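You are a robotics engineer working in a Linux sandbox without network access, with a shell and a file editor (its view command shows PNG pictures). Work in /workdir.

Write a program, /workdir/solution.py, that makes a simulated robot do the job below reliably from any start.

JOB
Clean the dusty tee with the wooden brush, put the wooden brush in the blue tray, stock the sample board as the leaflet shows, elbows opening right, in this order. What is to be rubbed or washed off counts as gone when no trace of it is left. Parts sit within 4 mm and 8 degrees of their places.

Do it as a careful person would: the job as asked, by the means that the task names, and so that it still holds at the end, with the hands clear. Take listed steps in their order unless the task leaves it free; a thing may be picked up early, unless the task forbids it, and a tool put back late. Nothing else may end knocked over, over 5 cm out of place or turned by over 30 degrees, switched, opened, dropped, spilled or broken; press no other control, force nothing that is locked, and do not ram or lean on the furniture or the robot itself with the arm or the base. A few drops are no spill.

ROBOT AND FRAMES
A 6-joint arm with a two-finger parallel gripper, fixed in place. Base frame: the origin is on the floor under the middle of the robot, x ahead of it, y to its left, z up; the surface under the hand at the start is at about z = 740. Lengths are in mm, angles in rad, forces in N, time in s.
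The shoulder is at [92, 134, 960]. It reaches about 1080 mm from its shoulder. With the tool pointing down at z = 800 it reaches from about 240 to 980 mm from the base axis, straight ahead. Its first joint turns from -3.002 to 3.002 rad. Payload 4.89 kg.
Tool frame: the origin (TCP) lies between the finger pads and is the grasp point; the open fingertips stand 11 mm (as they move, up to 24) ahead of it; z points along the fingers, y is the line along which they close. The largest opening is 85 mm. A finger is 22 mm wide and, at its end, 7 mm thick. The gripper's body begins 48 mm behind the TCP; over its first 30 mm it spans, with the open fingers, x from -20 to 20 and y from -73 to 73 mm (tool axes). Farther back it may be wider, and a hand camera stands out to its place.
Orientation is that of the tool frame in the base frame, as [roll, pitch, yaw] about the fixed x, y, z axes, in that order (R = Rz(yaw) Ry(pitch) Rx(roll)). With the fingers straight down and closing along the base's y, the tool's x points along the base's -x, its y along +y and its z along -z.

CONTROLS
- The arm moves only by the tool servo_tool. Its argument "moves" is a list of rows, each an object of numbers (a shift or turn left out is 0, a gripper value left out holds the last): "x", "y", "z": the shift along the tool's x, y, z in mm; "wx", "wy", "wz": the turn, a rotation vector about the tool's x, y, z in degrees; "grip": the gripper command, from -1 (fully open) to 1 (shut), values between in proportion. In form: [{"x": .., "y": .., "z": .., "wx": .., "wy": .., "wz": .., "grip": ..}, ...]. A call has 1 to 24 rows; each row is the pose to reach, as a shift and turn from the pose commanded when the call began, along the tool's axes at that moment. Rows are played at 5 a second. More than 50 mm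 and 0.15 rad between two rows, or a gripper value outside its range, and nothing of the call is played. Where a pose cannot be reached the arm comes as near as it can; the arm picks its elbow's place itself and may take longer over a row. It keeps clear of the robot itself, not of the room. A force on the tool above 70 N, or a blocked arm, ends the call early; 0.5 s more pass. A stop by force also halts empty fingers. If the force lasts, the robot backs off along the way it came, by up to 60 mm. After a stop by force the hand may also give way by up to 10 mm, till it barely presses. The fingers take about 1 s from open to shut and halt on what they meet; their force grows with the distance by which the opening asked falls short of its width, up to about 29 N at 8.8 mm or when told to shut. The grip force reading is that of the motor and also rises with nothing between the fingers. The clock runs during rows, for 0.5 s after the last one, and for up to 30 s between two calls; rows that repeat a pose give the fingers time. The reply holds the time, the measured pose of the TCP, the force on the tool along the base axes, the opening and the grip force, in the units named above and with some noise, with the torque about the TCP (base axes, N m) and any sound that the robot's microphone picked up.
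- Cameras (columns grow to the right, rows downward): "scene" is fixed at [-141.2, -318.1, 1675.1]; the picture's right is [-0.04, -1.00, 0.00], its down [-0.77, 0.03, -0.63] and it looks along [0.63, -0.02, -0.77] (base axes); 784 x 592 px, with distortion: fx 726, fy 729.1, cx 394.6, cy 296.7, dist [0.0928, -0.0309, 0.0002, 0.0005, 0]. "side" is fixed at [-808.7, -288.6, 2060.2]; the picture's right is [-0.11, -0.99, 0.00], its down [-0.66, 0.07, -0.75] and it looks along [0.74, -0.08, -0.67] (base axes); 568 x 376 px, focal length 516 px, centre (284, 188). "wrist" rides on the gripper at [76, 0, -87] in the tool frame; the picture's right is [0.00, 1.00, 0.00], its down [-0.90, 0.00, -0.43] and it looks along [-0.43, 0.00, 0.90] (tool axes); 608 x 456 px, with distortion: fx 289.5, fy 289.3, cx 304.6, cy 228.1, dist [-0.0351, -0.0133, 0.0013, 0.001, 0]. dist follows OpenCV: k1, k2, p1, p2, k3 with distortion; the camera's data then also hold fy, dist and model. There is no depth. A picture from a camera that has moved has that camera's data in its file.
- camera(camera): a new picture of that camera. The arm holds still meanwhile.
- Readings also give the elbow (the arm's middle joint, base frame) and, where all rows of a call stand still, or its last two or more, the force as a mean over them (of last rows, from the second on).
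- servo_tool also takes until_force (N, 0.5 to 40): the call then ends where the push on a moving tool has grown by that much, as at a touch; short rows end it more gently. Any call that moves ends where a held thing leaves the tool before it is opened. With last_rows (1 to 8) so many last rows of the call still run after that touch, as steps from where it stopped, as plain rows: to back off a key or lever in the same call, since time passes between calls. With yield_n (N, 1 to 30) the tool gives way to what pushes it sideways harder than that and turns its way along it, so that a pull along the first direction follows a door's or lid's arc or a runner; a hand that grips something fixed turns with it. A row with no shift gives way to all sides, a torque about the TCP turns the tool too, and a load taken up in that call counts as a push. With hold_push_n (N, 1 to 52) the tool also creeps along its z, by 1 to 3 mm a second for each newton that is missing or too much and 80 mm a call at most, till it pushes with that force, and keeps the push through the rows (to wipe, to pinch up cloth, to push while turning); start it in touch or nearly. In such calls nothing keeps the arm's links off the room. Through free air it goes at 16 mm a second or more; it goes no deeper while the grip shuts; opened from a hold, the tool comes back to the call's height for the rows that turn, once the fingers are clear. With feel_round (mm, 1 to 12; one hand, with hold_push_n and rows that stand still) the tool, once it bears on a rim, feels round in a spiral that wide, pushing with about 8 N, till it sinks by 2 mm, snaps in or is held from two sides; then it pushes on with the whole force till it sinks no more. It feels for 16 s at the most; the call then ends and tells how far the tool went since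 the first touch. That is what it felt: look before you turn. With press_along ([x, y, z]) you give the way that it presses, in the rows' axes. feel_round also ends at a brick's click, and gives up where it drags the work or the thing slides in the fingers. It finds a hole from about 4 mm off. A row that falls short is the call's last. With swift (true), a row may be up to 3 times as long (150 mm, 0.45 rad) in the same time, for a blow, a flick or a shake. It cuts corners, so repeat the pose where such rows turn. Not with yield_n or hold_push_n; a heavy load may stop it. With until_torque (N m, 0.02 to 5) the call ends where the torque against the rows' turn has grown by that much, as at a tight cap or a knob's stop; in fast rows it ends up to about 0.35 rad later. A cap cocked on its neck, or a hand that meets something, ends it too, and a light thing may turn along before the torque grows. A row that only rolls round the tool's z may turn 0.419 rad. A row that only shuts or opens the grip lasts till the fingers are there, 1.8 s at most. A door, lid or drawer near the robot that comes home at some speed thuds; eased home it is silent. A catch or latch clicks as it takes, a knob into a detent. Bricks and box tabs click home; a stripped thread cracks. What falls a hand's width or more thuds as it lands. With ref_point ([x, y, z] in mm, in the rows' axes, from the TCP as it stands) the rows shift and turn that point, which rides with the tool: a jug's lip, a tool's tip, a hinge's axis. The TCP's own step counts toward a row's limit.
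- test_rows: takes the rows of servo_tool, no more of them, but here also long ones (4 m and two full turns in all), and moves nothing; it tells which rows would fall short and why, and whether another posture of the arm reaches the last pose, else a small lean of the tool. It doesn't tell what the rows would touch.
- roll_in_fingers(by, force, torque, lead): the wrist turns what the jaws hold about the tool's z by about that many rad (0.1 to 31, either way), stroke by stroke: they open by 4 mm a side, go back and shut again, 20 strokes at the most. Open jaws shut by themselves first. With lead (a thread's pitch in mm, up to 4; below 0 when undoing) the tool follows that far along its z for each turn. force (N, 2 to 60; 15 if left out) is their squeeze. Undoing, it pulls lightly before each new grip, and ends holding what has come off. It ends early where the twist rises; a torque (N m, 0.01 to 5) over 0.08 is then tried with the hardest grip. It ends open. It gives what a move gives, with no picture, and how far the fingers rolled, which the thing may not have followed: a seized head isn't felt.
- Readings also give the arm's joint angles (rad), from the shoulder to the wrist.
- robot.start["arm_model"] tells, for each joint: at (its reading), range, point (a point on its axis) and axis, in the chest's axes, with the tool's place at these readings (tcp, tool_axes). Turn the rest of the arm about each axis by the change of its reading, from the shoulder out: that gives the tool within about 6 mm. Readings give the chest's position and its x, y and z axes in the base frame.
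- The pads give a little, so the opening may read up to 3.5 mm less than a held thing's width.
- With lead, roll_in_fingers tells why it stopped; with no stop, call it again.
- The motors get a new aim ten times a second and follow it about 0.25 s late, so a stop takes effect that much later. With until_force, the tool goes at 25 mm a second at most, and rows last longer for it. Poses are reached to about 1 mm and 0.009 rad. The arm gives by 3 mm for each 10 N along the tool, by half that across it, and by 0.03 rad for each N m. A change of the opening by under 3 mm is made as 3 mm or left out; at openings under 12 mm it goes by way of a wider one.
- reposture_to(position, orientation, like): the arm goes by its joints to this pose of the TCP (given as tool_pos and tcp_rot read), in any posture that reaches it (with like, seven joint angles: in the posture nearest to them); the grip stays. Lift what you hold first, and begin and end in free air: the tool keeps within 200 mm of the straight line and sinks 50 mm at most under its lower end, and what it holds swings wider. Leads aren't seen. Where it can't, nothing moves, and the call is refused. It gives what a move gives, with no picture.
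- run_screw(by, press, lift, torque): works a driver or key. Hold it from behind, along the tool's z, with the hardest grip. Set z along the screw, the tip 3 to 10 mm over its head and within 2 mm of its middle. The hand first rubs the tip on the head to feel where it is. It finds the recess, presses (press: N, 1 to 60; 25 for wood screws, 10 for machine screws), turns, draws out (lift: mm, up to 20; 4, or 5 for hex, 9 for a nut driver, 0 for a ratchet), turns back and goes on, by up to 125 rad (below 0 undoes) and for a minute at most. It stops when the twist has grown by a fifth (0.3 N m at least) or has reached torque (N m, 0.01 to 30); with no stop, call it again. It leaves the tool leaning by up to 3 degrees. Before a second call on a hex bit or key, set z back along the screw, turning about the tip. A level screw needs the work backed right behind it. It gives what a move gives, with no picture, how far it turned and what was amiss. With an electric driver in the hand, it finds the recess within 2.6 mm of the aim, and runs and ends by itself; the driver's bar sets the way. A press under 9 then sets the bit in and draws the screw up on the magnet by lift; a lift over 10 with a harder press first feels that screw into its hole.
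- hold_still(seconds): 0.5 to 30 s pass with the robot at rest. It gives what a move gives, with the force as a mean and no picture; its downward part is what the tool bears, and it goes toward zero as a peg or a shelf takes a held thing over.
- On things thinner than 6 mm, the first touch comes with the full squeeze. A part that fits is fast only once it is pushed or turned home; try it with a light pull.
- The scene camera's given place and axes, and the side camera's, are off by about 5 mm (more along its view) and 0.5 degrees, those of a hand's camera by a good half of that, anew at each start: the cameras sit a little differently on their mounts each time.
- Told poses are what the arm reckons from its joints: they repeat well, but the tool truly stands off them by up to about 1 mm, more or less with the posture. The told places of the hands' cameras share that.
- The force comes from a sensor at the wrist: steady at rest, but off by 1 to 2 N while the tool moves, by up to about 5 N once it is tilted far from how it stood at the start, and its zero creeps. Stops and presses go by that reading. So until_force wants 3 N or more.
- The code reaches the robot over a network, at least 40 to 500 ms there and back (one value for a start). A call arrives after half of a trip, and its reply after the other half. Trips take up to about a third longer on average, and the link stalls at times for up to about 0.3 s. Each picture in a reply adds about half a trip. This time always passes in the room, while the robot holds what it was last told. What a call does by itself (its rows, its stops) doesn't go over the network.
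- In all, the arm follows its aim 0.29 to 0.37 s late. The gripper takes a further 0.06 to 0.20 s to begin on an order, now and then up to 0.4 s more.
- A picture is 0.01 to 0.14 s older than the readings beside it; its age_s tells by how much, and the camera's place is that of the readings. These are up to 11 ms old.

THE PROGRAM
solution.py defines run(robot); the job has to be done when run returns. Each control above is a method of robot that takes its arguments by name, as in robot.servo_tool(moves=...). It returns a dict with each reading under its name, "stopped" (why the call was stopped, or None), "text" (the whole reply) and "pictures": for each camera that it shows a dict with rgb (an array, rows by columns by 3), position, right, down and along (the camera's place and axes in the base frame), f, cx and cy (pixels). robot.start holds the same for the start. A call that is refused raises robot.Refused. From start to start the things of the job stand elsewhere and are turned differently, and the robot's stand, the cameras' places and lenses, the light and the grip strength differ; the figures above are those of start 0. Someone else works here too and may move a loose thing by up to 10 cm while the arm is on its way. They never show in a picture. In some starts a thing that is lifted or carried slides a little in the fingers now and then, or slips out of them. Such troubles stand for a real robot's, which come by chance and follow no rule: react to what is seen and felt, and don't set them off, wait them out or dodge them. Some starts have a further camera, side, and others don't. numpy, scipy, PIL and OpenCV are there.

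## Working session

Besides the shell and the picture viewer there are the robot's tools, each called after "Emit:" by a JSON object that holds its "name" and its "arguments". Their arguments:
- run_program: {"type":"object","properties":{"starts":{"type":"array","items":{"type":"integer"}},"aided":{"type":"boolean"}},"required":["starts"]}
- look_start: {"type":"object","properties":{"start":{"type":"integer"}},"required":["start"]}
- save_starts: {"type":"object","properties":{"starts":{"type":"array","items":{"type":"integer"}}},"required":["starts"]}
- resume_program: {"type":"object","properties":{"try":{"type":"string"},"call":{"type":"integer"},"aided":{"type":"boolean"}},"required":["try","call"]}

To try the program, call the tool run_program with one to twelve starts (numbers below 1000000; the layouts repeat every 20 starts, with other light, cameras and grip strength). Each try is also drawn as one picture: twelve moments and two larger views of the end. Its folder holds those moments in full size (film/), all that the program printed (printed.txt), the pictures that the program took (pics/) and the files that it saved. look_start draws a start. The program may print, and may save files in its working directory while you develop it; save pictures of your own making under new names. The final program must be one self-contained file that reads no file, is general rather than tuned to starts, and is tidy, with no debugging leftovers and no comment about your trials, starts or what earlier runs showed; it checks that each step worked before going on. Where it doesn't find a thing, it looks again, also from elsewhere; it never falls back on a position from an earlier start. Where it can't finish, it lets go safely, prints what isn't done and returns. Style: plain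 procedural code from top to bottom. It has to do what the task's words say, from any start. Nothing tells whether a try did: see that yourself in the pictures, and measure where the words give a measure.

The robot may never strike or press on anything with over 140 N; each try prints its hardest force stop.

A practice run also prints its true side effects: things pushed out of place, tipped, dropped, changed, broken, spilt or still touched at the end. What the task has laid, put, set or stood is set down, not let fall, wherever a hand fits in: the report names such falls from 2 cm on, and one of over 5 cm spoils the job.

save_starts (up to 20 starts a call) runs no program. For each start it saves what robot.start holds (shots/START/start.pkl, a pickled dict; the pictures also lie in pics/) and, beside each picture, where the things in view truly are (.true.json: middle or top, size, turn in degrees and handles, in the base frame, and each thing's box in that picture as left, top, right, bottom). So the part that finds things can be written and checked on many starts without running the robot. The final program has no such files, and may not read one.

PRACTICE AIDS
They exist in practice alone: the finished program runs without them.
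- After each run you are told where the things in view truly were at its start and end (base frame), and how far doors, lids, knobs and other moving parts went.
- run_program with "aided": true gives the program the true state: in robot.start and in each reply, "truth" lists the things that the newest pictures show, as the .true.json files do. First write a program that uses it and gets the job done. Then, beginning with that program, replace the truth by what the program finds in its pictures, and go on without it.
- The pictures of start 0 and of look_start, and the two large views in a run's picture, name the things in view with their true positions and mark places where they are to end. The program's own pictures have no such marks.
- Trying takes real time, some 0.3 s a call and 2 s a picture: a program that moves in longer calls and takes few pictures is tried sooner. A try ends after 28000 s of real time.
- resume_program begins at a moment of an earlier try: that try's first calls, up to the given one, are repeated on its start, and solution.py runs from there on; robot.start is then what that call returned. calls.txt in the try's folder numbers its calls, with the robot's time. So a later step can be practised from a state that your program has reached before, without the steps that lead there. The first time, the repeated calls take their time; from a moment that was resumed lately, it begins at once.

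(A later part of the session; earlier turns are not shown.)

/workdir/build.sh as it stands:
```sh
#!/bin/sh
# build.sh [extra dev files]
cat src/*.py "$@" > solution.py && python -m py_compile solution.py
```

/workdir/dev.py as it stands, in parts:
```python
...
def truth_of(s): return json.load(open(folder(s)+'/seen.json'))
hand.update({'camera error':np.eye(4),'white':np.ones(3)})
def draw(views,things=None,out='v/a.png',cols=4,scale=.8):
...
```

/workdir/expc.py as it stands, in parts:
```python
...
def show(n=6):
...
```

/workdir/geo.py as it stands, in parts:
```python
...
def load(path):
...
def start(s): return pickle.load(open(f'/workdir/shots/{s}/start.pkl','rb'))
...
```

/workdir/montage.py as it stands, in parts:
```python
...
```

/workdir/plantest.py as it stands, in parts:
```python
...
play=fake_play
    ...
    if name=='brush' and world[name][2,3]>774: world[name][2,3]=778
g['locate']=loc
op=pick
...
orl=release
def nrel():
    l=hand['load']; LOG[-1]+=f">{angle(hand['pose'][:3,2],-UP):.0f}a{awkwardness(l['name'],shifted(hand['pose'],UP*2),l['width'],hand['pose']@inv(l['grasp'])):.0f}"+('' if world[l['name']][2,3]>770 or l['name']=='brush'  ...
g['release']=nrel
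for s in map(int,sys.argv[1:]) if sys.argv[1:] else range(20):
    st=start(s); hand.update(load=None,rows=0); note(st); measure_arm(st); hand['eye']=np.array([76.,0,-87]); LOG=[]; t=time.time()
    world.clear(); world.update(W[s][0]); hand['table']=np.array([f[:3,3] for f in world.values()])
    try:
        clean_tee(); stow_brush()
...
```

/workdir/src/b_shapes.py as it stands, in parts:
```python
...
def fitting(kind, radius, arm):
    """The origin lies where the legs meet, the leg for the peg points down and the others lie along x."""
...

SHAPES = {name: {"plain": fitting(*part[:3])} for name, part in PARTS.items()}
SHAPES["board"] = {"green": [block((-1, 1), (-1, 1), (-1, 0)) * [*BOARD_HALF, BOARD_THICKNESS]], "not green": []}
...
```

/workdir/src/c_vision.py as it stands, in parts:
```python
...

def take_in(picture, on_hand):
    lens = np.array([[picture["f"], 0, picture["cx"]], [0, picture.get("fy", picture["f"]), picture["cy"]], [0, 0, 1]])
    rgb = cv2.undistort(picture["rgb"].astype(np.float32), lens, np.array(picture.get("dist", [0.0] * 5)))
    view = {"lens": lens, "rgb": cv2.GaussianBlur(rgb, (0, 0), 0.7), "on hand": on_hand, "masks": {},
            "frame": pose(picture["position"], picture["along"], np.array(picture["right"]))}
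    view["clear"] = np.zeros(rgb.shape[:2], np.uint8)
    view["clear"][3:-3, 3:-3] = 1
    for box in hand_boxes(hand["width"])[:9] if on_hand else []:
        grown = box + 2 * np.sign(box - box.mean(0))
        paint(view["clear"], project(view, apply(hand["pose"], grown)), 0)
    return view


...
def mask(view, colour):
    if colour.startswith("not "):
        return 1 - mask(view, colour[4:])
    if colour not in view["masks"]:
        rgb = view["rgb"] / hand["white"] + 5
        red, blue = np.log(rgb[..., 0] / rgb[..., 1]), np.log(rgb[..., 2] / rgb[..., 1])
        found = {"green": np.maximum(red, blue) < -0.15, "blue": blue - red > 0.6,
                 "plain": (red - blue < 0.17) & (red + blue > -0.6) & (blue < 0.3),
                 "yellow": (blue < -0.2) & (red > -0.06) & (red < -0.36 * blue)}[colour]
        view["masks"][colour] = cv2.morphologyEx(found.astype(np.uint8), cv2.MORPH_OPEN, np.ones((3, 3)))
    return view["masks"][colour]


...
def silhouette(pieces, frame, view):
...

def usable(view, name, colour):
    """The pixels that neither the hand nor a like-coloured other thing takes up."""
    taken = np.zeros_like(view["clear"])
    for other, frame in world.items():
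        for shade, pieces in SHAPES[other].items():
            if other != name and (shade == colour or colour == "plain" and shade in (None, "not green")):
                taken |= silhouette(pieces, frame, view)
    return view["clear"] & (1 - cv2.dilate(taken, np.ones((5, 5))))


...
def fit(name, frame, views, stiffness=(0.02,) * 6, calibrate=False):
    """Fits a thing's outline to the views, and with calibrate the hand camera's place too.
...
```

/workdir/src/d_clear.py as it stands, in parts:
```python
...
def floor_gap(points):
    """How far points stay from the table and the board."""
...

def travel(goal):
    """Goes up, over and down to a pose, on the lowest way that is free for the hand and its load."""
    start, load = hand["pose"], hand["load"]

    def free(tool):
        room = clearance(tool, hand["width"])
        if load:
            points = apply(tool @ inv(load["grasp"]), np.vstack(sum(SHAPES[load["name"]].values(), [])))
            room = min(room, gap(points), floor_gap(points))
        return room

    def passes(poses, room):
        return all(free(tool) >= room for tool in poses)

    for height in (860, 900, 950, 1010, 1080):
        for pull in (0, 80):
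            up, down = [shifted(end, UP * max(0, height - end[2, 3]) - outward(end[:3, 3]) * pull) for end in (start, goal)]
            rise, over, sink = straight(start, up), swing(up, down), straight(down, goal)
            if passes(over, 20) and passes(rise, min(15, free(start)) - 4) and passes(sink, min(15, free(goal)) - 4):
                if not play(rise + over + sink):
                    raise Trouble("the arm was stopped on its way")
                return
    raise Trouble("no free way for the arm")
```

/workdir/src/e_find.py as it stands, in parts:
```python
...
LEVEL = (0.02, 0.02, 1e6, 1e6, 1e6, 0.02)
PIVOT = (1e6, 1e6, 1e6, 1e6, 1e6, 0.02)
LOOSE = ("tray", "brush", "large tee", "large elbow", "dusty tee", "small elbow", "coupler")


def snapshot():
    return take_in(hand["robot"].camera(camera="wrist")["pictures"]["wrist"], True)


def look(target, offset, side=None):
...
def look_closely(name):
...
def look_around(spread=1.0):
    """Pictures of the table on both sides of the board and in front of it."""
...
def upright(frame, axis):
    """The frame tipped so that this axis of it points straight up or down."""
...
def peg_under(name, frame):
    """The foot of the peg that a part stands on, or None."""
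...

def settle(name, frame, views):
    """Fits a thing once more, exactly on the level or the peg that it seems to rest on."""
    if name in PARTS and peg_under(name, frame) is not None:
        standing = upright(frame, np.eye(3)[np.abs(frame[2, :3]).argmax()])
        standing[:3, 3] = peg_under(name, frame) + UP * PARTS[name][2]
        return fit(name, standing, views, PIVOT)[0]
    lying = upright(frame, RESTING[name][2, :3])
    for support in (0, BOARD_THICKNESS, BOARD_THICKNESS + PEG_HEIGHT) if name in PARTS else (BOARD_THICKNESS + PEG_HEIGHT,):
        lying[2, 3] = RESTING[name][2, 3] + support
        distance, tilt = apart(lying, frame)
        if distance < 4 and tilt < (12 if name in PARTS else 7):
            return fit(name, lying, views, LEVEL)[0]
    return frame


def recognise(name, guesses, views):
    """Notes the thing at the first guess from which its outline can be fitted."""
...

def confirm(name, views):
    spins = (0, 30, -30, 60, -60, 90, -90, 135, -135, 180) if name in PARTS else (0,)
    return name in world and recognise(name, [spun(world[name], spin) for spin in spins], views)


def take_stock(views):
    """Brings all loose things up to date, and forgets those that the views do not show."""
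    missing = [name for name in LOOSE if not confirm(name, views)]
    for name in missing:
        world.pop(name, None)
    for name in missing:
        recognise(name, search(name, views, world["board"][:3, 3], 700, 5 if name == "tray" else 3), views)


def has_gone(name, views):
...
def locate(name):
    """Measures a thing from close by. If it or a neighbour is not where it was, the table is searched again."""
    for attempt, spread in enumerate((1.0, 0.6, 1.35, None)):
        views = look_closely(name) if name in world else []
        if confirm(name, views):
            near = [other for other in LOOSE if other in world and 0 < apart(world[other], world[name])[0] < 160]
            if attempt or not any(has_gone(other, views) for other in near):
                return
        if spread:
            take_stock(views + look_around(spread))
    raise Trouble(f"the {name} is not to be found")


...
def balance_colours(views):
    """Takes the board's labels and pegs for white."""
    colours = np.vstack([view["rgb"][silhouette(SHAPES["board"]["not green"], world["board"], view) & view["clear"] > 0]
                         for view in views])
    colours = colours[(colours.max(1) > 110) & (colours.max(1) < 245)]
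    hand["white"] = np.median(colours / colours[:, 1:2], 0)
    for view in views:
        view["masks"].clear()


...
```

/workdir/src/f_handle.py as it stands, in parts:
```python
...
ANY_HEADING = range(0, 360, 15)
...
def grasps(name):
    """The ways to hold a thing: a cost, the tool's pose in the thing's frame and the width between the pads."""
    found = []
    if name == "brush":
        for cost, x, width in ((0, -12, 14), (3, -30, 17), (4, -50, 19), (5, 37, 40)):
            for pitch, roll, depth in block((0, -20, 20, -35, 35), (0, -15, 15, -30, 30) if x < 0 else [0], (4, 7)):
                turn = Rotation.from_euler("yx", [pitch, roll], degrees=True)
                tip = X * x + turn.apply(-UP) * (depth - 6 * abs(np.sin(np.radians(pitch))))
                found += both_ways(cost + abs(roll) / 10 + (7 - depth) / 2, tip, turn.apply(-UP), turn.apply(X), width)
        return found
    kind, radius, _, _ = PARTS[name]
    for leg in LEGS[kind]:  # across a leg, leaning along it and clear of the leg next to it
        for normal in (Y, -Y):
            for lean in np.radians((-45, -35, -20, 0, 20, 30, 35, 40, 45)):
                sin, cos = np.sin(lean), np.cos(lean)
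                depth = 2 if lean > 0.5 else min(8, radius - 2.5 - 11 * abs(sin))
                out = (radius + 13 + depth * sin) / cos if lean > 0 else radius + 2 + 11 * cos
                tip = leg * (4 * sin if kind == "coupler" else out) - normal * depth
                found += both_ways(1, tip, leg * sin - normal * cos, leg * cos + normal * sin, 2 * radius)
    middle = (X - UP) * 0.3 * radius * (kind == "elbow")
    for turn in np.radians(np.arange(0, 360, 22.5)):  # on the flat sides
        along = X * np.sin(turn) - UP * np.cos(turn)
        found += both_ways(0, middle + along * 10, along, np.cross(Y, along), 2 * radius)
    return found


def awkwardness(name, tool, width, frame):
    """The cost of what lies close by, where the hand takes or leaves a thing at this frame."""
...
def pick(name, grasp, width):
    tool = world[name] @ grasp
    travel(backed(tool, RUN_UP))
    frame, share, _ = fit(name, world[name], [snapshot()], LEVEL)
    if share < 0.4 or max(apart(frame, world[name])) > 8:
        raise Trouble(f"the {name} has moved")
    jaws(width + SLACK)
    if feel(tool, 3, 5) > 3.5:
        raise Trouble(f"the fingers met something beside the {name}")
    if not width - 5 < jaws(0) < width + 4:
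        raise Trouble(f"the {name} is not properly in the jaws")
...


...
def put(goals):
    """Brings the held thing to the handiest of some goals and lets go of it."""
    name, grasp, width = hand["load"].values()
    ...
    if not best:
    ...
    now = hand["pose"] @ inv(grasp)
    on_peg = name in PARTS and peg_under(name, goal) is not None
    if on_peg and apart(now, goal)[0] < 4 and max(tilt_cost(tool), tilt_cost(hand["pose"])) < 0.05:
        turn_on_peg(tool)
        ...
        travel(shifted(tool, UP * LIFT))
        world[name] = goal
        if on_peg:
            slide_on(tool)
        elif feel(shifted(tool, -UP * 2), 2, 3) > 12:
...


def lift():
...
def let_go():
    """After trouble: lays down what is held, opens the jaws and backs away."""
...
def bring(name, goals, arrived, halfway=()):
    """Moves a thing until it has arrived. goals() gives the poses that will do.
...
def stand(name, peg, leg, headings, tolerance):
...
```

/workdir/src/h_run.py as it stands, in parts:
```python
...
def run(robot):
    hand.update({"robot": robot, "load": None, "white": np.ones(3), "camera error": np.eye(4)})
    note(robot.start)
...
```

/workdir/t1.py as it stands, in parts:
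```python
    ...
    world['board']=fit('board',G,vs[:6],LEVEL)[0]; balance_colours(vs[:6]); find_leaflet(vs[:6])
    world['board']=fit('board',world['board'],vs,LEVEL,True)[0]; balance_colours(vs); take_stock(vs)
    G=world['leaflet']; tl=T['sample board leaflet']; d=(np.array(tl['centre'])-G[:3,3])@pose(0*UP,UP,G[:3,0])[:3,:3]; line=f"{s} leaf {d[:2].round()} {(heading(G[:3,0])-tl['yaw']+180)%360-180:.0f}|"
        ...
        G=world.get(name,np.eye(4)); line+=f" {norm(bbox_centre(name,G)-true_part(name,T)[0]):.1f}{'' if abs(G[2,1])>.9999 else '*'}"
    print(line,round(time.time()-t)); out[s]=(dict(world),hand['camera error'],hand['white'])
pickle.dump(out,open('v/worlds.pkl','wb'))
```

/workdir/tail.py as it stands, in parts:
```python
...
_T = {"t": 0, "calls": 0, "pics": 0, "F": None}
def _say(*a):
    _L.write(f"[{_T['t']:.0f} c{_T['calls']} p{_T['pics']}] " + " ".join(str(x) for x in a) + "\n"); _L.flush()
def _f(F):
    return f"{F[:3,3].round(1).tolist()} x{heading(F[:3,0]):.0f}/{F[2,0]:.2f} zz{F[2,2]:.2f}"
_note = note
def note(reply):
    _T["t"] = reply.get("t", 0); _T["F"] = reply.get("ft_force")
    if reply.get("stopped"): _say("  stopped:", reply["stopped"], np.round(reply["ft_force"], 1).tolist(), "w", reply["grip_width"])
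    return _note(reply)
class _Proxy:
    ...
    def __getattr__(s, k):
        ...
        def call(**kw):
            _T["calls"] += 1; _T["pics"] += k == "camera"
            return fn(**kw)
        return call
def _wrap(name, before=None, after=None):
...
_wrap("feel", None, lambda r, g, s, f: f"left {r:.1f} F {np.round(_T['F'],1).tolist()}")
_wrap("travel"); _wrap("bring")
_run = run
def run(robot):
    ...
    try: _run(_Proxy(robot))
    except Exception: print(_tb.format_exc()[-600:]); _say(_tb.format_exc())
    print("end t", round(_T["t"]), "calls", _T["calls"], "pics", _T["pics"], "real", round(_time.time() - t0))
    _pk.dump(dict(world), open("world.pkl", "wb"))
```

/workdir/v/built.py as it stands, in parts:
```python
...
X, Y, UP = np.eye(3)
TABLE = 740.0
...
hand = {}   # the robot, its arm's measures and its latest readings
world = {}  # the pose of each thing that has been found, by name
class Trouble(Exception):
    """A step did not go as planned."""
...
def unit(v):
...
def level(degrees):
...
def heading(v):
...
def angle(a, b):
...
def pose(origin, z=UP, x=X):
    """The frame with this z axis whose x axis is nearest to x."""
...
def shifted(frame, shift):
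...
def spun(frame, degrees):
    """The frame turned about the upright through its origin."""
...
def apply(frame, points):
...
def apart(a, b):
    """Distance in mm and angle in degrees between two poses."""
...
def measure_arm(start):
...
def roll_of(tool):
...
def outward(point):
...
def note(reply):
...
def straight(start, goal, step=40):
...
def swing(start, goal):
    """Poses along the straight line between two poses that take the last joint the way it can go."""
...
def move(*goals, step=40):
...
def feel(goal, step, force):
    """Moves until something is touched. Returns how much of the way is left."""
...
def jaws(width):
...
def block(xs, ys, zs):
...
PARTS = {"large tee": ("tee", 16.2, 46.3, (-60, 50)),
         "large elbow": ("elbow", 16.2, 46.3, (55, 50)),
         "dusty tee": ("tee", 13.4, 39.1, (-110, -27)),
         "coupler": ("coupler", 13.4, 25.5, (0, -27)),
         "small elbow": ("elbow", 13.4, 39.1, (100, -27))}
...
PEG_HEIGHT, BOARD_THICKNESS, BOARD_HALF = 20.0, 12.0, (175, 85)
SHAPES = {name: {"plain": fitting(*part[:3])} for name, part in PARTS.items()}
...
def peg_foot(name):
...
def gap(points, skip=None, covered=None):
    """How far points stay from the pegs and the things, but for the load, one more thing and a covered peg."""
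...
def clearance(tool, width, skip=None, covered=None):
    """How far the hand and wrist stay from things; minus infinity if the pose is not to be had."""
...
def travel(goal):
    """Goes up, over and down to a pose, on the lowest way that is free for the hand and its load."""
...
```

View /workdir/v/a.png

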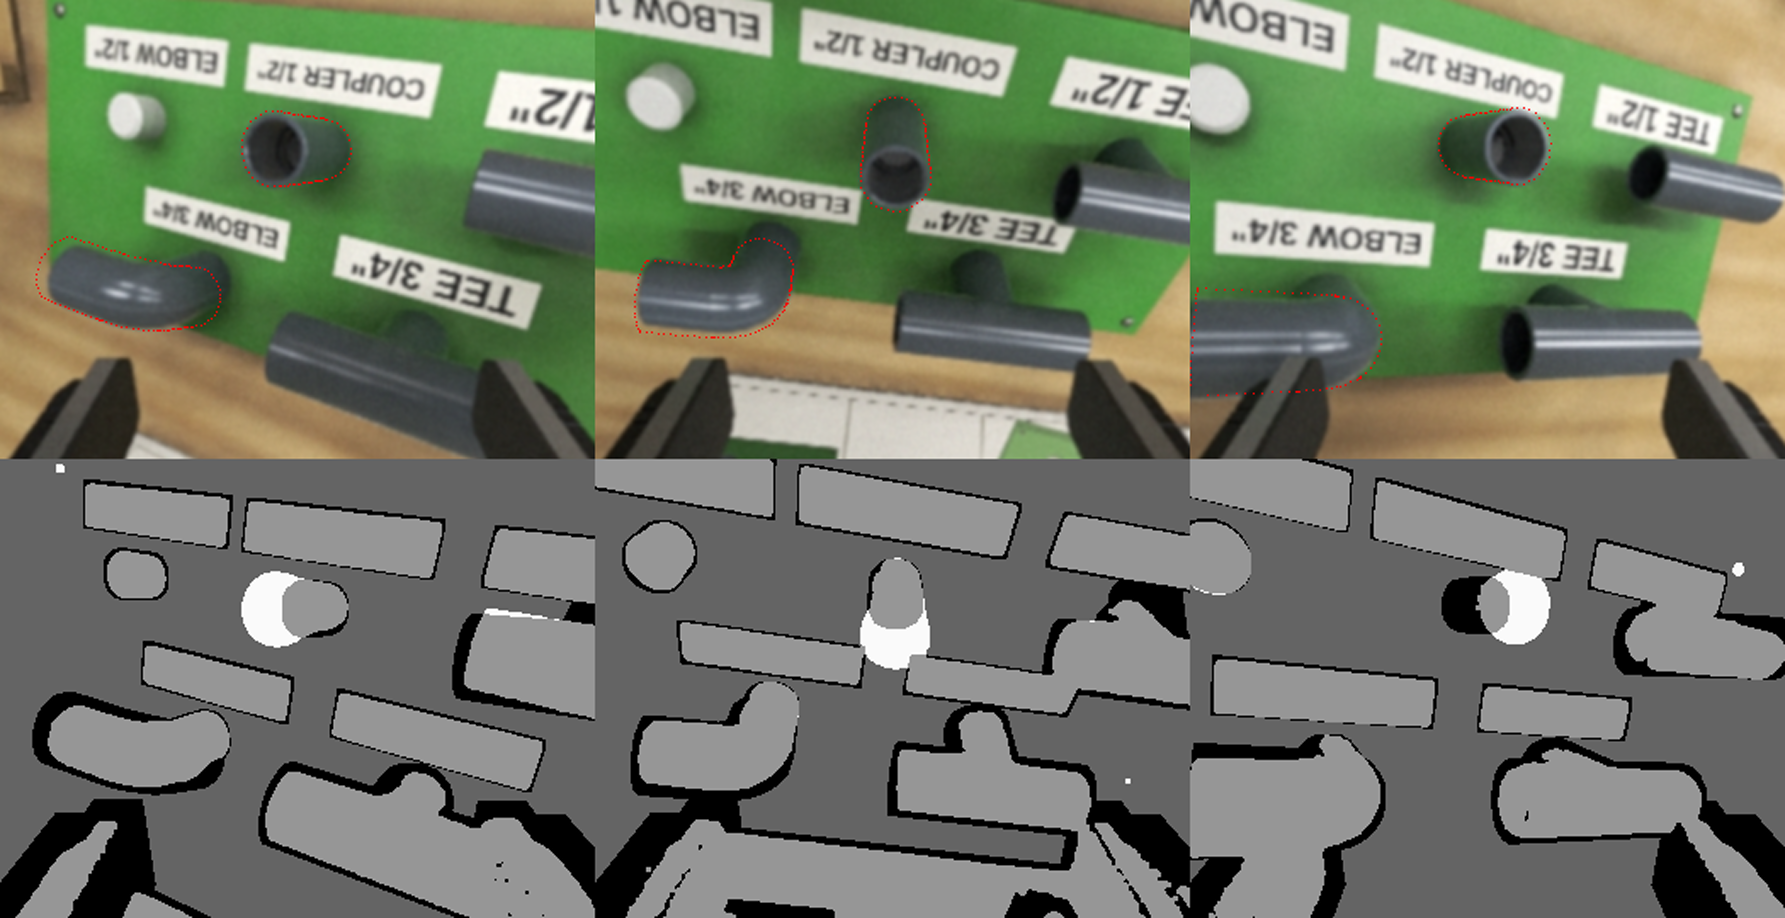

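```bash
cd /workdir && python - <<'EOF'
import re
def sub(f,a,b,n=1):
    s=open(f).read(); assert a in s,(f,a); open(f,'w').write(s.replace(a,b) if n==0 else s.replace(a,b,n))
sub('src/b_shapes.py','{name: {"plain": fitting(','{name: {"grey": fitting(')
sub('src/c_vision.py','''        rgb = view["rgb"] / hand["white"] + 5
''','''        rgb = view["rgb"] / hand["white"] * 200 + 5
''')
sub('src/c_vision.py','''        found = {"green": np.maximum(red, blue) < -0.15, "blue": blue - red > 0.6,
                 "plain": (red - blue < 0.17) & (red + blue > -0.6) & (blue < 0.3),
''','''        cool = (red - blue < 0.17) & (blue < 0.3)
        found = {"green": np.maximum(red, blue) < -0.15, "blue": blue - red > 0.6, "light": rgb[..., 1] > 125,
                 "plain": cool & (red + blue > -0.2),
                 "grey": cool & (red + blue > np.where(rgb[..., 1] > 125, -0.2, -0.75)),
''')
sub('src/c_vision.py','''            if other != name and (shade == colour or colour == "plain" and shade in (None, "not green")):
                taken |= silhouette(pieces, frame, view)
''','''            if other != name and (shade == colour or colour in NEUTRAL and shade in NEUTRAL):
                taken |= silhouette(pieces, frame, view) & (mask(view, "light") if shade == "not green" else 1)
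''')
sub('src/c_vision.py','''def take_in(''','''NEUTRAL = ("grey", "plain", "not green", None)


def take_in(''')
sub('src/e_find.py','''    hand["white"] = np.median(colours / colours[:, 1:2], 0)
''','''    hand["white"] = np.median(colours / colours[:, 1:2], 0) * np.percentile(colours[:, 1], 70)
''')
sub('src/h_run.py','"white": np.ones(3)','"white": np.full(3, 200.0)')
sub('dev.py',"'white':np.ones(3)","'white':np.full(3,200.)")
sub('t1.py',"'white':np.ones(3)","'white':np.full(3,200.)")
sub('t1.py',"print(line,","print(line,hand['white'].round(),")
sub('t1.py',"pickle.dump(out,open('v/worlds.pkl','wb'))","pickle.dump(out,open(f'v/worlds_{min(out)}.pkl','wb'))")
EOF
(python t1.py 0 1 2 3 4 5 6 7 8 9 > v/p1.txt & python t1.py 10 11 12 13 14 15 16 17 18 19 > v/p2.txt; wait; cat v/p1.txt v/p2.txt)
```

```text
0 leaf [-2. 97.] -0|tray 1.6|brush 1 16/21| 0.4 1.8 1.0 0.7 1.4 [214. 214. 204.] 9
1 leaf [-12.  93.] 1|tray 0.5|brush 1 2/1| 4.1* 0.8 1.1 1.4 1.3 [219. 207. 174.] 9
2 leaf [-2. 90.] -0|tray 2.0|brush 1 12/11| 2.1 1.6 1.2 0.8 0.6 [213. 227. 217.] 9
3 leaf [ 2. 94.] 0|tray 1.0|brush 3 10/10| 0.8 2.0* 1.3 0.6 0.6 [210. 201. 173.] 9
4 leaf [-3. 97.] -0|tray 0.9|brush 1 10/7| 1.7 1.4 1.3 1.1 1.1 [202. 197. 180.] 9
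5 leaf [ 1. 91.] 0|tray 0.9|brush 1 24/31| 1.2 0.6 0.9 0.8 1.6 [201. 206. 192.] 9
6 leaf [-4. 98.] -0|tray 1.9|brush 1 10/9| 1.9 1.7 2.3 1.7 1.4 [204. 199. 175.] 9
7 leaf [ 3. 95.] 0|tray 0.9|brush 2 6/6| 0.7 1.5 1.4 0.8 1.3 [214. 211. 209.] 8
8 leaf [ -6. 102.] 0|tray 0.2|brush 1 6/8| 0.2 1.3 0.8 0.7 0.9 [211. 211. 196.] 8
9 leaf [-2. 97.] -1|tray 0.6|brush 1 8/14| 1.6 1.1 0.6 0.7 1.1 [217. 213. 200.] 8
10 leaf [-0. 97.] -0|tray 0.2|brush 2 12/11| 0.7 1.6 1.5 1.2 1.8 [212. 206. 182.] 9
11 leaf [ 5. 89.] -0|tray 0.8|brush 1 12/7| 1.8 1.1 0.5 0.7 0.8 [211. 205. 177.] 9
12 leaf [ 3. 90.] 0|tray 2.3|brush 1 1/0| 1.0 0.9 0.9 1.4 1.0 [204. 208. 194.] 8
13 leaf [-3. 91.] -1|tray 0.9|brush 3 39/37| 0.7 1.6 0.5 1.1 1.6 [218. 216. 185.] 9
14 leaf [-0. 92.] 1|tray 1.2|brush 1 2/3| 1.0 1.4 1.2 1.0 1.4 [206. 200. 185.] 9
15 leaf [-8. 90.] -1|tray 1.7|brush 1 3/1| 0.4 0.3 0.7 0.8 1.5 [225. 223. 201.] 9
16 leaf [ 2. 92.] -0|tray 0.9|brush 1 3/2| 0.9 1.7 2.2 1.1 2.7 [216. 208. 178.] 8
17 leaf [-10.  93.] -0|tray 0.8|brush 1 5/3| 0.9 1.3 1.5 1.2 0.9 [221. 218. 204.] 8
18 leaf [-10.  96.] -0|tray 1.5|brush 1 2/1| 1.9 1.8 1.5 1.2 1.8 [218. 220. 207.] 8
19 leaf [ 0. 91.] 0|tray 0.2|brush 1 7/3| 1.9 1.2 1.3 0.5 1.5 [223. 223. 206.] 8
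```

```bash
cd /workdir && python - <<'EOF'
import pickle
w={}
for k in (0,10): w.update(pickle.load(open(f'v/worlds_{k}.pkl','rb')))
pickle.dump(w,open('v/worlds.pkl','wb'))
def sub(f,a,b,n=1):
    s=open(f).read(); assert a in s,(f,a); open(f,'w').write(s.replace(a,b) if n==0 else s.replace(a,b,n))
sub('src/e_find.py','''def snapshot():
    return''','''def snapshot():
    if hand["load"]:
        world[hand["load"]["name"]] = hand["pose"] @ inv(hand["load"]["grasp"])
    return''')
sub('src/e_find.py','''def settle(name, frame, views):
    """Fits a thing once more, exactly on the level or the peg that it seems to rest on."""
    if name in PARTS and peg_under(name, frame) is not None:
        standing = upright(frame, np.eye(3)[np.abs(frame[2, :3]).argmax()])
        standing[:3, 3] = peg_under(name, frame) + UP * PARTS[name][2]
        return fit(name, standing, views, PIVOT)[0]
''','''def on_peg(name, frame):
    return name in PARTS and peg_under(name, frame) is not None


def seated(name, frame):
    """The pose of a part that stands near this pose, fully down on its peg."""
    standing = upright(frame, np.eye(3)[np.abs(frame[2, :3]).argmax()])
    standing[:3, 3] = peg_under(name, frame) + UP * PARTS[name][2]
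    return standing


def settle(name, frame, views):
    """Fits a thing once more, exactly on the level or the peg that it seems to rest on."""
    if on_peg(name, frame):
        return fit(name, seated(name, frame), views, PIVOT)[0]
''')
sub('src/e_find.py','''def confirm(name, views):
    spins = (0, 30, -30, 60, -60, 90, -90, 135, -135, 180) if name in PARTS else (0,)
    return name in world and recognise(name, [spun(world[name], spin) for spin in spins], views)


def take_stock(views):
    """Brings all loose things up to date, and forgets those that the views do not show."""
    missing = [name for name in LOOSE if not confirm(name, views)]
''','''def confirm_on_peg(name, views):
    """Notes how a part has turned, if the views show it still seated on its peg."""
    for spin in SPINS:
        frame, share, count = fit(name, spun(seated(name, world[name]), spin), views, PIVOT)
        if share > 0.65 and count > 30 * len(views):
            world[name] = frame
            return True
    return False


def confirm(name, views):
    if name not in world:
        return False
    guesses = [spun(world[name], spin) for spin in (SPINS if name in PARTS else [0])]
    return on_peg(name, world[name]) and confirm_on_peg(name, views) or recognise(name, guesses, views)


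def take_stock(views, names):
    """Brings these things up to date, and forgets those that the views do not show."""
    missing = [name for name in names if not confirm(name, views)]
''')
sub('src/e_find.py','''LOOSE = (''','''SPINS = (0, 30, -30, 60, -60, 90, -90, 135, -135, 180)
LOOSE = (''')
sub('src/e_find.py','''        views = look_closely(name) if name in world else []
        if confirm(name, views):
            near = [other for other in LOOSE if other in world and 0 < apart(world[other], world[name])[0] < 160]
            if attempt or not any(has_gone(other, views) for other in near):
                return
        if spread:
            take_stock(views + look_around(spread))
''','''        views = look_closely(name) if name in world else []
        others = [other for other in LOOSE if other != name and not (other in world and on_peg(other, world[other]))]
        if confirm(name, views):
            near = [other for other in others if other in world and apart(world[other], world[name])[0] < 160]
            if attempt or not any(has_gone(other, views) for other in near):
                return
        if spread:
            take_stock(views + look_around(spread), others + [name])
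''')
sub('src/e_find.py','take_stock(views)\n    hand','take_stock(views, LOOSE)\n    hand')
sub('t1.py','take_stock(vs)','take_stock(vs,LOOSE)')
sub('src/f_handle.py','((0, -12, 14), (3, -30, 17), (4, -50, 19), (5, 37, 40))','((0, -12, 17), (3, -30, 18), (4, -50, 19), (5, 37, 40))')
sub('src/f_handle.py','''    frame, share, _ = fit(name, world[name], [snapshot()], LEVEL)
    if share < 0.4 or max(apart(frame, world[name])) > 8:
''','''    frame, share, _ = fit(name, world[name], [snapshot()], LEVEL)
    distance, turn = apart(frame, world[name])
    if share < 0.4 or distance > 6 or turn > 15:
''')
sub('src/f_handle.py','width - 5 < jaws(0)','width - 6 < jaws(0)')
sub('src/f_handle.py','''    on_peg = name in PARTS and peg_under(name, goal) is not None
    if on_peg and apart''','''    if on_peg(name, goal) and apart''')
sub('src/f_handle.py','''        world[name] = goal
        if on_peg:
''','''        snapshot()
        if on_peg(name, goal):
''')
sub('src/h_run.py','[0], 3)','[0], 4)')
EOF
cat > src/g_clean.py <<'EOF'


# ---------------------------------------------------------------- brushing

TEE, HOLDER = "dusty tee", "small elbow"    # the tee is brushed on the peg of the part that is stocked last
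BRUSH_TIP = 99.0
FERRULE_WIDTH = 40.0
FERRULE_GRASP = pose(X * 24.6 + UP * 8.3, X - UP, X + UP)


def parking_places():
    """Poses of the brush across two free pegs from which it can be taken by the ferrule."""
    places = []
    feet = [peg_foot(name) for name in PARTS if name != HOLDER]
    for head in feet:
        for tail in feet:
            if 80 < norm(head - tail) < 120:
                place = pose(head - unit(head - tail) * 37 + UP * (PEG_HEIGHT + 6), UP, head - tail)
                points = apply(place, np.vstack(sum(SHAPES["brush"].values(), [])))
                aloof = norm((points - peg_foot(HOLDER))[:, :2], axis=1).min()
                cost = awkwardness("brush", place @ FERRULE_GRASP, FERRULE_WIDTH, place) + max(0, 130 - aloof) / 10
                if cost < 30 and gap(points + UP * 8, "brush") > 4:
                    places.append((cost + abs(roll_of(place @ FERRULE_GRASP)), place))
    return np.array([place for _, place in sorted(places, key=lambda entry: entry[0])[:2]]).reshape(-1, 4, 4)


def parked():
    frame = world["brush"]
    return (abs(frame[2, 3] - TABLE - BOARD_THICKNESS - PEG_HEIGHT - 6) < 1 and angle(frame[:3, 2] * frame[2, 2], UP) < 1
            and awkwardness("brush", upward(frame) @ FERRULE_GRASP, FERRULE_WIDTH, frame) < 30
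            and norm((frame[:3, 3] - peg_foot(HOLDER))[:2]) > 90)


def upward(frame):
    """The brush is alike on both faces: its frame with z on the upper one."""
    return pose(frame[:3, 3], frame[:3, 2] * frame[2, 2], frame[:3, 0])


def brushing(tip, toward, lean):
    """The tool's pose with the brush's tip at a point, and the brush leaning down from a level direction."""
    cos, sin = np.cos(np.radians(lean)), np.sin(np.radians(lean))
    along = toward * cos - UP * sin
    return pose(tip - along * BRUSH_TIP, UP * cos + toward * sin, along) @ FERRULE_GRASP


def in_socket(tee, leg, depth, drop, lean, aside=0):
    """The brush's tip so deep in a socket, so far below its axis and so far aside."""
    axis = tee[:3, :3] @ leg
    return brushing(tee[:3, 3] + axis * (PARTS[TEE][2] - depth) - UP * drop + np.cross(UP, axis) * aside, -axis, lean)


def on_side(tee, side, height, off, aside=0):
    """The brush hanging down one flat side of the tee, its tip so high above and so far off the middle."""
    away = tee[:3, :3] @ side
    return brushing(tee[:3, 3] + UP * height + away * off + tee[:3, 0] * aside, -away, 75)


def facing(tee, way, elevation=50):
    """A pose from which the camera sees a socket or a side of the tee, past the brush."""
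    out = tee[:3, :3] @ way
    sight = -out * np.cos(np.radians(elevation)) - UP * np.sin(np.radians(elevation))
    tool = pose(tee[:3, 3] + out * (10 if way[1] else PARTS[TEE][2]) - sight * 205, sight, UP)
    return shifted(tool, -tool[:3, :3] @ hand["eye"])


def brushing_room(tee, ways):
    tools = []
    for way in ways:
        tools += [facing(tee, way)] + ([on_side(tee, way, 30, 35), on_side(tee, way, -25, 5)] if way[1] else
                                       [in_socket(tee, way, -25, -10, 40), in_socket(tee, way, 26, 15, 30)])
    return min(clearance(tool, FERRULE_WIDTH, "brush") - 40 * (abs(roll_of(tool)) > 2.6) for tool in tools)


def inspect(way):
    for elevation in (65, 50):
        travel(facing(world[TEE], way, elevation))
        view = snapshot()
    if not confirm_on_peg(TEE, [view]):
        raise Trouble("the tee is not on its peg")
    return view


def brush_socket(leg, attempt):
    """Eases the bristles into a socket, bears them on its wall and works them to and fro."""
    aside, entry = (4.5, -4.5, 3, -3)[attempt % 4], (0, 3, -3)[attempt // 2 % 3]
    tool = lambda depth, drop, lean=30: in_socket(world[TEE], leg, depth, drop, lean, aside)
    move(tool(-25, -10, 40), tool(-8, entry, 40), step=20)
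    strokes = 0
    if feel(tool(12, entry, 40), 1.6, 3) < 4:
        move(tool(12, 15), step=4)
        deepest = 24 - feel(tool(26, 15), 1.6, 3)
        while strokes < 8 and deepest > 17:
            if play([tool(depth, 15) for depth in (deepest - 16, deepest) * 2], until_force=6):
                strokes += 2
            else:
                deepest -= 1.5
        snapshot()
        move(tool(8, 1), step=15)
    move(tool(-14, 1), tool(-25, -10), step=15)
    return strokes >= 8


def brush_side(side, attempt):
    """Strokes one flat side of the tee up and down."""
    tool = lambda height, off, aside=0: on_side(world[TEE], side, height, off, aside)
    move(tool(30, 45), tool(-25, 30), step=20)
    move(tool(-25, 5.5), step=5)
    if not play([tool(height, 5.5, (0, 7, -7)[attempt % 3]) for height in (-12.5, 0, -12.5, -25) * 6]):
        raise Trouble("the brush caught on the tee")
    move(tool(-25, 30), tool(30, 45), step=20)
    return True


def dust_off(way):
    inspect(way)
    done = 0
    for attempt in range(12):
        done += (brush_side if way[1] else brush_socket)(way, attempt)
        inspect(way)
        if done >= (5 if way[1] else 3):
            return
    raise Trouble("the bristles do not get into a socket")


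def brush_tee(down, ways):
    """Stands the tee on this leg, brushes the sockets and sides that face these ways and lays the brush back."""
    for _ in range(6):
        bring("brush", parking_places, parked)
        rooms = {turn: min(brushing_room(standing(TEE, HOLDER, down, [turn + off])[0], ways) for off in (-8, 8))
                 for turn in ANY_HEADING}
        stand(TEE, HOLDER, down, [turn for turn in rooms if rooms[turn] >= min(15, max(rooms.values()))], 8)
        place = world["brush"] = upward(world["brush"])
        try:
            pick("brush", FERRULE_GRASP, FERRULE_WIDTH)
            lift()
            while ways:
                dust_off(ways[0])
                ways = ways[1:]
            return put(place[None])
        except Trouble as error:
            trouble = error
            let_go()
            if not ways:
                return
    raise trouble


def clean_tee():
    brush_tee(X, [-UP])
    brush_tee(-UP, [Y, -Y, X, -X])
EOF
python - <<'EOF'
s=open('/workdir/tail.py').read()
s=s.replace('''def _f(F):
    return f"{F[:3,3].round(1).tolist()} x{heading(F[:3,0]):.0f}/{F[2,0]:.2f} zz{F[2,2]:.2f}"''','''def _f(F):
    k = 0 if abs(F[2,0]) < .7 else 2
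    return f"{F[:3,3].round(1).tolist()} {'xyz'[k]}{heading(F[:3,k]):.1f} up{F[2,:3].round(2).tolist()}"
_STATES, _SNAPS = {}, []
def _state():
    import copy
    return copy.deepcopy((dict(world), {k: v for k, v in hand.items() if k != "robot"}))''')
s=s.replace('''_say("  stopped:", reply["stopped"], np.round''','''_say("  stopped:", reply["stopped"].replace("the force on the tool changed by as much as was asked; the commanded pose now lies on the row's line, as far along as the tool got", "touch"), np.round''')
s=s.replace('''            _T["calls"] += 1; _T["pics"] += k == "camera"
            return fn(**kw)''','''            _STATES[_T["calls"]] = _state()
            _T["calls"] += 1; _T["pics"] += k == "camera"
            r = fn(**kw)
            if k == "camera":
                import sys
                fr, tags = sys._getframe(1), []
                while fr: tags.append(fr.f_code.co_name); fr = fr.f_back
                _SNAPS.append({"state": _state(), "tags": [t for t in tags if t != "w"], "truth": r.get("truth"), "call": _T["calls"], "t": r.get("t"), "way": _T.get("way")})
            return r''')
s=s.replace('''_wrap("travel");''','''_wrap("dust_off", lambda w: _T.update(way=w) or w); _wrap("inspect", None, lambda r, *a: _f(world[TEE]))
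_wrap("travel");''')
s=s.replace('''open("world.pkl", "wb"))''','''open("world.pkl", "wb")); _pk.dump(_STATES, open("states.pkl", "wb")); _pk.dump(_SNAPS, open("snaps.pkl", "wb"))''')
s=s.replace("print(_tb.format_exc()[-600:])","print(_tb.format_exc()[-150:])")
open('/workdir/tail.py','w').write(s)
s=open('/workdir/plantest.py').read()
s=s.replace("g['locate']=loc","g['locate']=loc; g['confirm_on_peg']=lambda *a:True")
open('/workdir/plantest.py','w').write(s)
EOF
python plantest.py 0 2 7 15 && ./build.sh tail.py
```

```text
0 brush:16a0>0a0 dusty t:45a0>45a0STAGE brush:45a0>45a0 dusty t:45a0>45a0 brush:45a0 dusty t:0a0>0a0 brush:45a0>45a0 brush:0a0>0a0 large t:40a0>50a0STAGE large e:40a0>50a0STAGE large e:0a0>0a0 dusty t:0a0>0a0 coupler:45a0>45a0STAGE small e:35a0>55a0STAGE 3146 9s
2 brush:12a0>0a0 dusty t:45a0>45a0STAGE brush:45a0>45a0 dusty t:45a0>45a0 brush:45a0 dusty t:0a0>0a0 brush:45a0>45a0 brush:0a0>0a0 large t:40a0>50a0STAGE large e:30a0>60a0STAGE large e:0a0>0a0 dusty t:0a0>0a0 coupler:45a0>45a0STAGE small e:35a0>55a0STAGE 3256 10s
7 brush:25a0>20a0 dusty t:45a0>45a0STAGE brush:45a0>45a0 dusty t:45a0>45a0 brush:45a0 dusty t:0a0>0a0 brush:45a0>45a0 brush:0a0>0a0 large t:0a0>0a0STAGE large t:45a0>45a0STAGE large e:40a0>50a0STAGE large e:0a0>0a0 dusty t:0a0>0a0 coupler:40a0>50a0STAGE small e:35a0>55a0STAGE 3281 28s
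15 brush:3a0>0a0 dusty t:20a0>70a0STAGE brush:45a0>45a0 dusty t:45a0>45a0 brush:45a0 dusty t:0a0>0a0 brush:45a0>45a0 brush:0a0>0a0 large t:30a0>60a0STAGE large t:0a0>0a0 large e:40a0>50a0STAGE large e:0a0>0a0 dusty t:0a0>0a0 coupler:45a0>45a0STAGE small e:35a0>55a0STAGE 3358 10s
```

```bash
cd /workdir && python - <<'EOF'
s=open('/workdir/plantest.py').read()
s=s.replace("g['release']=nrel","""g['release']=nrel
olg=let_go
def nlg():
    import traceback; LOG.append('!!'+traceback.format_exc()[-700:]); olg()
g['let_go']=nlg""").replace("""+('' if world[l['name']][2,3]>770 or l['name']=='brush' else 'STAGE'); orl()""","""; orl(); LOG[-1]+=('' if world[l['name']][2,3]>770 or l['name']=='brush' else 'STAGE')""")
open('/workdir/plantest.py','w').write(s)
EOF
python plantest.py 0
```

```text
0 brush:16a0>0a0 dusty t:45a0>45a0 brush:45a0>45a0 dusty t:45a0>45a0 brush:45a0 !!Traceback (most recent call last):
  File "built", line 1080, in brush_tee
  File "built", line 1058, in dust_off
  File "built", line 1019, in inspect
  File "built", line 513, in travel
dev.Trouble: no free way for the arm
 dusty t:0a0>0a0 brush:45a0>45a0 brush:0a0>0a0 large t:40a0>50a0 large e:40a0>50a0 large e:0a0>0a0 dusty t:0a0>0a0 coupler:45a0>45a0 small e:35a0>55a0 3146 9s
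```

```bash
cd /workdir && cat > t5.py <<'EOF'
from dev import *
W=pickle.load(open('v/worlds.pkl','rb'))
for s in (0,7,15):
    st=start(s); hand.update(load=None,rows=0); note(st); measure_arm(st); hand['eye']=np.array([76.,0,-87])
    world.clear(); world.update(W[s][0]); world.pop(TEE); world.pop('brush')
    for turn in range(0,180,15):
        tee=standing(TEE,HOLDER,-UP,[turn])[0]
        print(s,turn,*[' '.join(f"{clearance(t,40):4.0f}/{roll_of(t):4.1f}" for t in ([facing(tee,w),on_side(tee,w,-25,5)] if w[1] else [facing(tee,w),in_socket(tee,w,26,15,30)]))+' |' for w in (Y,-Y,X,-X)])
EOF
python t5.py
```

```text
0 0 -inf/-0.1   44/-0.2 |   38/ 2.9 -inf/ 3.0 |   49/ 0.8   50/ 1.2 |   37/-1.2   24/-1.6 |
0 15 -inf/-0.2   44/-0.5 |   67/ 2.5   44/ 2.8 |   49/ 0.6   50/ 0.9 |   37/-1.5   24/-1.8 |
0 30 -inf/-0.4   44/-0.8 |   79/ 2.1   44/ 2.6 |   49/ 0.5   50/ 0.7 |   36/-1.9   24/-2.1 |
0 45 -inf/-0.6   44/-1.1 |   73/ 1.7   44/ 2.4 | -inf/ 0.3   50/ 0.5 |   36/-2.3   30/-2.4 |
0 60   37/-0.8   44/-1.4 |   63/ 1.4   44/ 2.1 | -inf/ 0.2   36/ 0.3 |   36/-2.6   39/-2.7 |
0 75   37/-1.0   44/-1.7 |   59/ 1.1   44/ 1.8 | -inf/ 0.0   26/ 0.1 | -inf/-3.0 -inf/-3.1 |
0 90   37/-1.3   44/-2.0 |   61/ 0.8   44/ 1.5 | -inf/-0.1   24/-0.2 |   36/ 2.8 -inf/ 2.9 |
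0 105   37/-1.6   44/-2.2 |   59/ 0.6   44/ 1.2 | -inf/-0.2   24/-0.4 |   67/ 2.4   50/ 2.6 |
0 120   36/-1.9   44/-2.5 |   63/ 0.5   44/ 0.9 | -inf/-0.4   24/-0.6 |   79/ 2.0   50/ 2.3 |
0 135   36/-2.3   44/-2.7 | -inf/ 0.3   44/ 0.6 | -inf/-0.5   24/-0.8 |   59/ 1.6   50/ 2.0 |
0 150   36/-2.7   44/-2.9 | -inf/ 0.2   44/ 0.3 |   37/-0.7   24/-1.0 |   49/ 1.3   50/ 1.7 |
0 165 -inf/-3.0 -inf/-3.1 | -inf/ 0.0   44/ 0.1 |   37/-0.9   24/-1.3 |   49/ 1.0   50/ 1.4 |
7 0 -inf/-0.1   44/-0.2 |   43/ 2.9 -inf/ 3.0 |   53/ 0.8   50/ 1.2 |   37/-1.2   24/-1.6 |
7 15 -inf/-0.2   44/-0.5 |   67/ 2.5   44/ 2.8 |   59/ 0.6   50/ 0.9 |   37/-1.5   24/-1.8 |
7 30 -inf/-0.4   44/-0.8 |   93/ 2.1   44/ 2.6 |   69/ 0.5   50/ 0.7 |   36/-1.9   24/-2.1 |
7 45 -inf/-0.6   44/-1.1 |   77/ 1.7   44/ 2.4 | -inf/ 0.3   50/ 0.5 |   36/-2.2   30/-2.4 |
7 60   37/-0.8   44/-1.4 |   71/ 1.4   44/ 2.1 | -inf/ 0.2   36/ 0.3 |   36/-2.6   43/-2.7 |
7 75   37/-1.0   44/-1.7 |   71/ 1.1   44/ 1.8 | -inf/ 0.0   26/ 0.1 | -inf/-3.0 -inf/-3.1 |
7 90   37/-1.3   44/-2.0 |   71/ 0.8   44/ 1.5 | -inf/-0.1   24/-0.2 |   50/ 2.8 -inf/ 2.9 |
7 105   36/-1.6   44/-2.2 |   72/ 0.6   44/ 1.2 | -inf/-0.2   24/-0.4 |   81/ 2.4   50/ 2.6 |
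7 120   36/-1.9   44/-2.5 |   79/ 0.5   44/ 0.9 | -inf/-0.4   24/-0.6 |  109/ 2.0   50/ 2.3 |
7 135   36/-2.3   44/-2.7 | -inf/ 0.3   44/ 0.6 | -inf/-0.5   24/-0.8 |   76/ 1.6   50/ 2.0 |
7 150   36/-2.7   44/-2.9 | -inf/ 0.2   44/ 0.3 |   37/-0.7   24/-1.0 |   54/ 1.3   50/ 1.7 |
7 165 -inf/-3.0 -inf/-3.1 | -inf/ 0.0   44/ 0.1 |   37/-0.9   24/-1.3 |   54/ 1.0   50/ 1.4 |
15 0 -inf/ 0.0   44/ 0.0 | -inf/-3.1 -inf/-3.1 |   53/ 1.0   50/ 1.4 |   37/-1.0   24/-1.3 |
15 15 -inf/-0.1   44/-0.2 |   36/ 2.8 -inf/ 3.0 |   52/ 0.8   50/ 1.1 |   37/-1.2   24/-1.6 |
15 30 -inf/-0.3   44/-0.5 |   50/ 2.4   43/ 2.8 |   52/ 0.6   50/ 0.9 |   42/-1.5   24/-1.9 |
15 45 -inf/-0.4   44/-0.8 |   74/ 2.0   43/ 2.6 |    6/ 0.4   50/ 0.7 |   36/-1.9   24/-2.2 |
15 60   37/-0.6   44/-1.1 |   71/ 1.6   44/ 2.3 | -inf/ 0.3   36/ 0.4 |   36/-2.3   24/-2.5 |
15 75   37/-0.8   44/-1.4 |   66/ 1.3   44/ 2.1 | -inf/ 0.2   26/ 0.2 |   36/-2.7   24/-2.8 |
15 90   37/-1.0   44/-1.7 |   67/ 1.0   44/ 1.8 | -inf/ 0.0   24/ 0.0 | -inf/-3.1 -inf/-3.1 |
15 105   37/-1.3   43/-2.0 |   65/ 0.8   44/ 1.5 | -inf/-0.1   24/-0.2 | -inf/ 2.8   25/ 2.9 |
15 120   36/-1.6   44/-2.3 |   66/ 0.6   44/ 1.2 | -inf/-0.3   24/-0.4 |   69/ 2.3   30/ 2.5 |
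15 135   36/-1.9   44/-2.5 |   15/ 0.4   44/ 0.9 | -inf/-0.4   24/-0.6 |   72/ 1.9   37/ 2.2 |
15 150   36/-2.3   44/-2.7 |  -25/ 0.3   44/ 0.6 | -inf/-0.6   24/-0.8 |   59/ 1.5   50/ 1.9 |
15 165   36/-2.7 -inf/-2.9 | -inf/ 0.2   44/ 0.3 |   37/-0.7   24/-1.1 |   53/ 1.2   50/ 1.6 |
```

```bash
cd /workdir && python - <<'EOF'
s=open('src/g_clean.py').read()
a=s.index('def facing('); b=s.index('def brush_socket(')
s=s[:a]+'''def lookout(way):
    """A pose from which the camera sees a socket or a side of the tee, past the brush."""
    tee = world[TEE]
    out = tee[:3, :3] @ way
    for elevation, turn, _ in block((45, 55, 65, 75), (0, 20, -20, 40, -40), [0]):
        sight = -level(heading(out) + turn) * np.cos(np.radians(elevation)) - UP * np.sin(np.radians(elevation))
        tool = pose(tee[:3, 3] + out * (10 if way[1] else PARTS[TEE][2]) - sight * 205, sight, UP)
        tool = shifted(tool, -tool[:3, :3] @ hand["eye"])
        if min(room_for(shifted(tool, UP * rise)) for rise in (0, 60)) > 15:
            return tool
    raise Trouble("no place to look at the tee from")


def brushing_room(tee, ways):
    tools = []
    for way in ways:
        tools += ([on_side(tee, way, 30, 45), on_side(tee, way, -25, 5)] if way[1] else
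                  [in_socket(tee, way, -25, -10, 40), in_socket(tee, way, 26, 15, 30)])
    return min(clearance(tool, FERRULE_WIDTH, "brush") - 40 * (abs(roll_of(tool)) > 2.7) for tool in tools)


def inspect(spot):
    travel(spot)
    view = snapshot()
    if not confirm_on_peg(TEE, [view]):
        raise Trouble("the tee is not on its peg")
    return view


'''+s[b:]
s=s.replace('''    move(tool(-25, -10, 40), tool(-8, entry, 40), step=20)
''','''    travel(tool(-25, -10, 40))
    move(tool(-8, entry, 40), step=20)
''')
s=s.replace('''    move(tool(30, 45), tool(-25, 30), step=20)
''','''    travel(tool(30, 45))
    move(tool(-25, 30), step=20)
''')
s=s.replace('''    inspect(way)
    done = 0''','''    spot = lookout(way)
    inspect(spot)
    done = 0''').replace("        inspect(way)","        inspect(spot)")
open('src/g_clean.py','w').write(s)
s=open('src/d_clear.py').read()
a=s.index('def travel(')
s=s[:a]+'''def room_for(tool):
    """How far the hand and its load would stay from things."""
    room, load = clearance(tool, hand["width"]), hand["load"]
    if load:
        points = apply(tool @ inv(load["grasp"]), np.vstack(sum(SHAPES[load["name"]].values(), [])))
        room = min(room, gap(points), floor_gap(points))
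    return room


def travel(goal):
    """Goes up, over and down to a pose, on the lowest way that is free for the hand and its load."""
    start = hand["pose"]
    for height in (860, 900, 950, 1010, 1080):
        for pull in (0, 80):
            up, down = [shifted(end, UP * max(0, height - end[2, 3]) - outward(end[:3, 3]) * pull) for end in (start, goal)]
            legs = ((swing(up, down), 24), (straight(start, up), room_for(start)), (straight(down, goal), room_for(goal)))
            if all(room_for(tool) >= min(room, 15 if index else 24) - 4 for index, (poses, room) in enumerate(legs) for tool in poses):
                if not play(legs[1][0] + legs[0][0] + legs[2][0]):
                    raise Trouble("the arm was stopped on its way")
                return
    raise Trouble("no free way for the arm")
'''
s=s.replace('''            legs = ((swing(up, down), 24), (straight(start, up), room_for(start)), (straight(down, goal), room_for(goal)))
            if all(room_for(tool) >= min(room, 15 if index else 24) - 4 for index, (poses, room) in enumerate(legs) for tool in poses):
                if not play(legs[1][0] + legs[0][0] + legs[2][0]):
''','''            rise, over, sink = straight(start, up), swing(up, down), straight(down, goal)
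            legs = (over, 20), (rise, min(15, room_for(start)) - 4), (sink, min(15, room_for(goal)) - 4)
            if all(room_for(tool) >= room for poses, room in legs for tool in poses):
                if not play(rise + over + sink):
''')
open('src/d_clear.py','w').write(s)
EOF
(python plantest.py 0 1 2 3 4 5 6 7 8 9 > v/p1.txt 2>&1 & python plantest.py 10 11 12 13 14 15 16 17 18 19 > v/p2.txt 2>&1; wait; cat v/p1.txt v/p2.txt | grep -c . ; grep -A6 -E '!!|TROUBLE' v/p1.txt v/p2.txt | cut -c1-200); ./build.sh tail.py
```

```text
20
v/p2.txt:12 brush:1a0>0a0 dusty t:45a0>45a0 brush:45a0>45a0 dusty t:45a0>45a0 brush:45a0>45a0 brush:0a0>0a0 large t:40a0>50a0 TROUBLE no way to take hold of the large elbow 2433 22s
v/p2.txt-13 brush:16a9>36a0 dusty t:45a0>45a0 brush:45a0>45a0 dusty t:45a0>45a0 brush:45a0>45a0 brush:0a0>0a0 large t:45a0>45a2 large e:45a0>45a8 large e:0a0>0a0 dusty t:0a0>0a0 coupler:40a0>50a0 smal
v/p2.txt-14 brush:29a2>30a0 dusty t:45a0>45a0 brush:45a0>45a0 dusty t:45a0>45a0 brush:45a0>45a0 brush:0a0>0a0 large t:45a0>45a0 large e:30a0>60a0 large e:0a0>0a0 dusty t:0a0>0a0 coupler:35a0>55a0 smal
v/p2.txt-15 brush:3a0>0a0 dusty t:20a0>70a0 brush:45a0>45a0 dusty t:45a0>45a0 brush:45a0>45a0 brush:0a0>0a0 large t:30a0>60a0 large t:0a0>0a0 large e:30a0>60a0 large e:0a0>0a0 dusty t:0a0>0a0 coupler:
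v/p2.txt-16 brush:3a0>0a0 dusty t:45a0>45a0 brush:45a0>45a0 dusty t:45a0>45a0 brush:45a0>45a0 brush:0a0>0a0 large t:40a0>50a0 large e:35a0>55a4 large e:0a0>0a0 dusty t:0a0>0a0 coupler:35a0>55a0 small 
v/p2.txt-17 brush:5a0>0a0 dusty t:45a0>45a0 brush:45a0>45a0 dusty t:45a0>45a0 brush:45a0>45a0 brush:0a0>0a0 large t:0a0>0a0STAGE large t:40a0>50a0 large e:35a0>55a4 large e:0a0>0a0 dusty t:0a0>0a0 cou
v/p2.txt-18 brush:2a0>0a0 dusty t:45a0>45a0 brush:45a0>45a0 dusty t:45a0>45a0 brush:45a0>45a0 brush:0a0>0a0 large t:0a0>0a0STAGE large t:40a0>50a0 large e:40a0>50a0 large e:0a0>0a0 dusty t:0a0>0a0 cou
```

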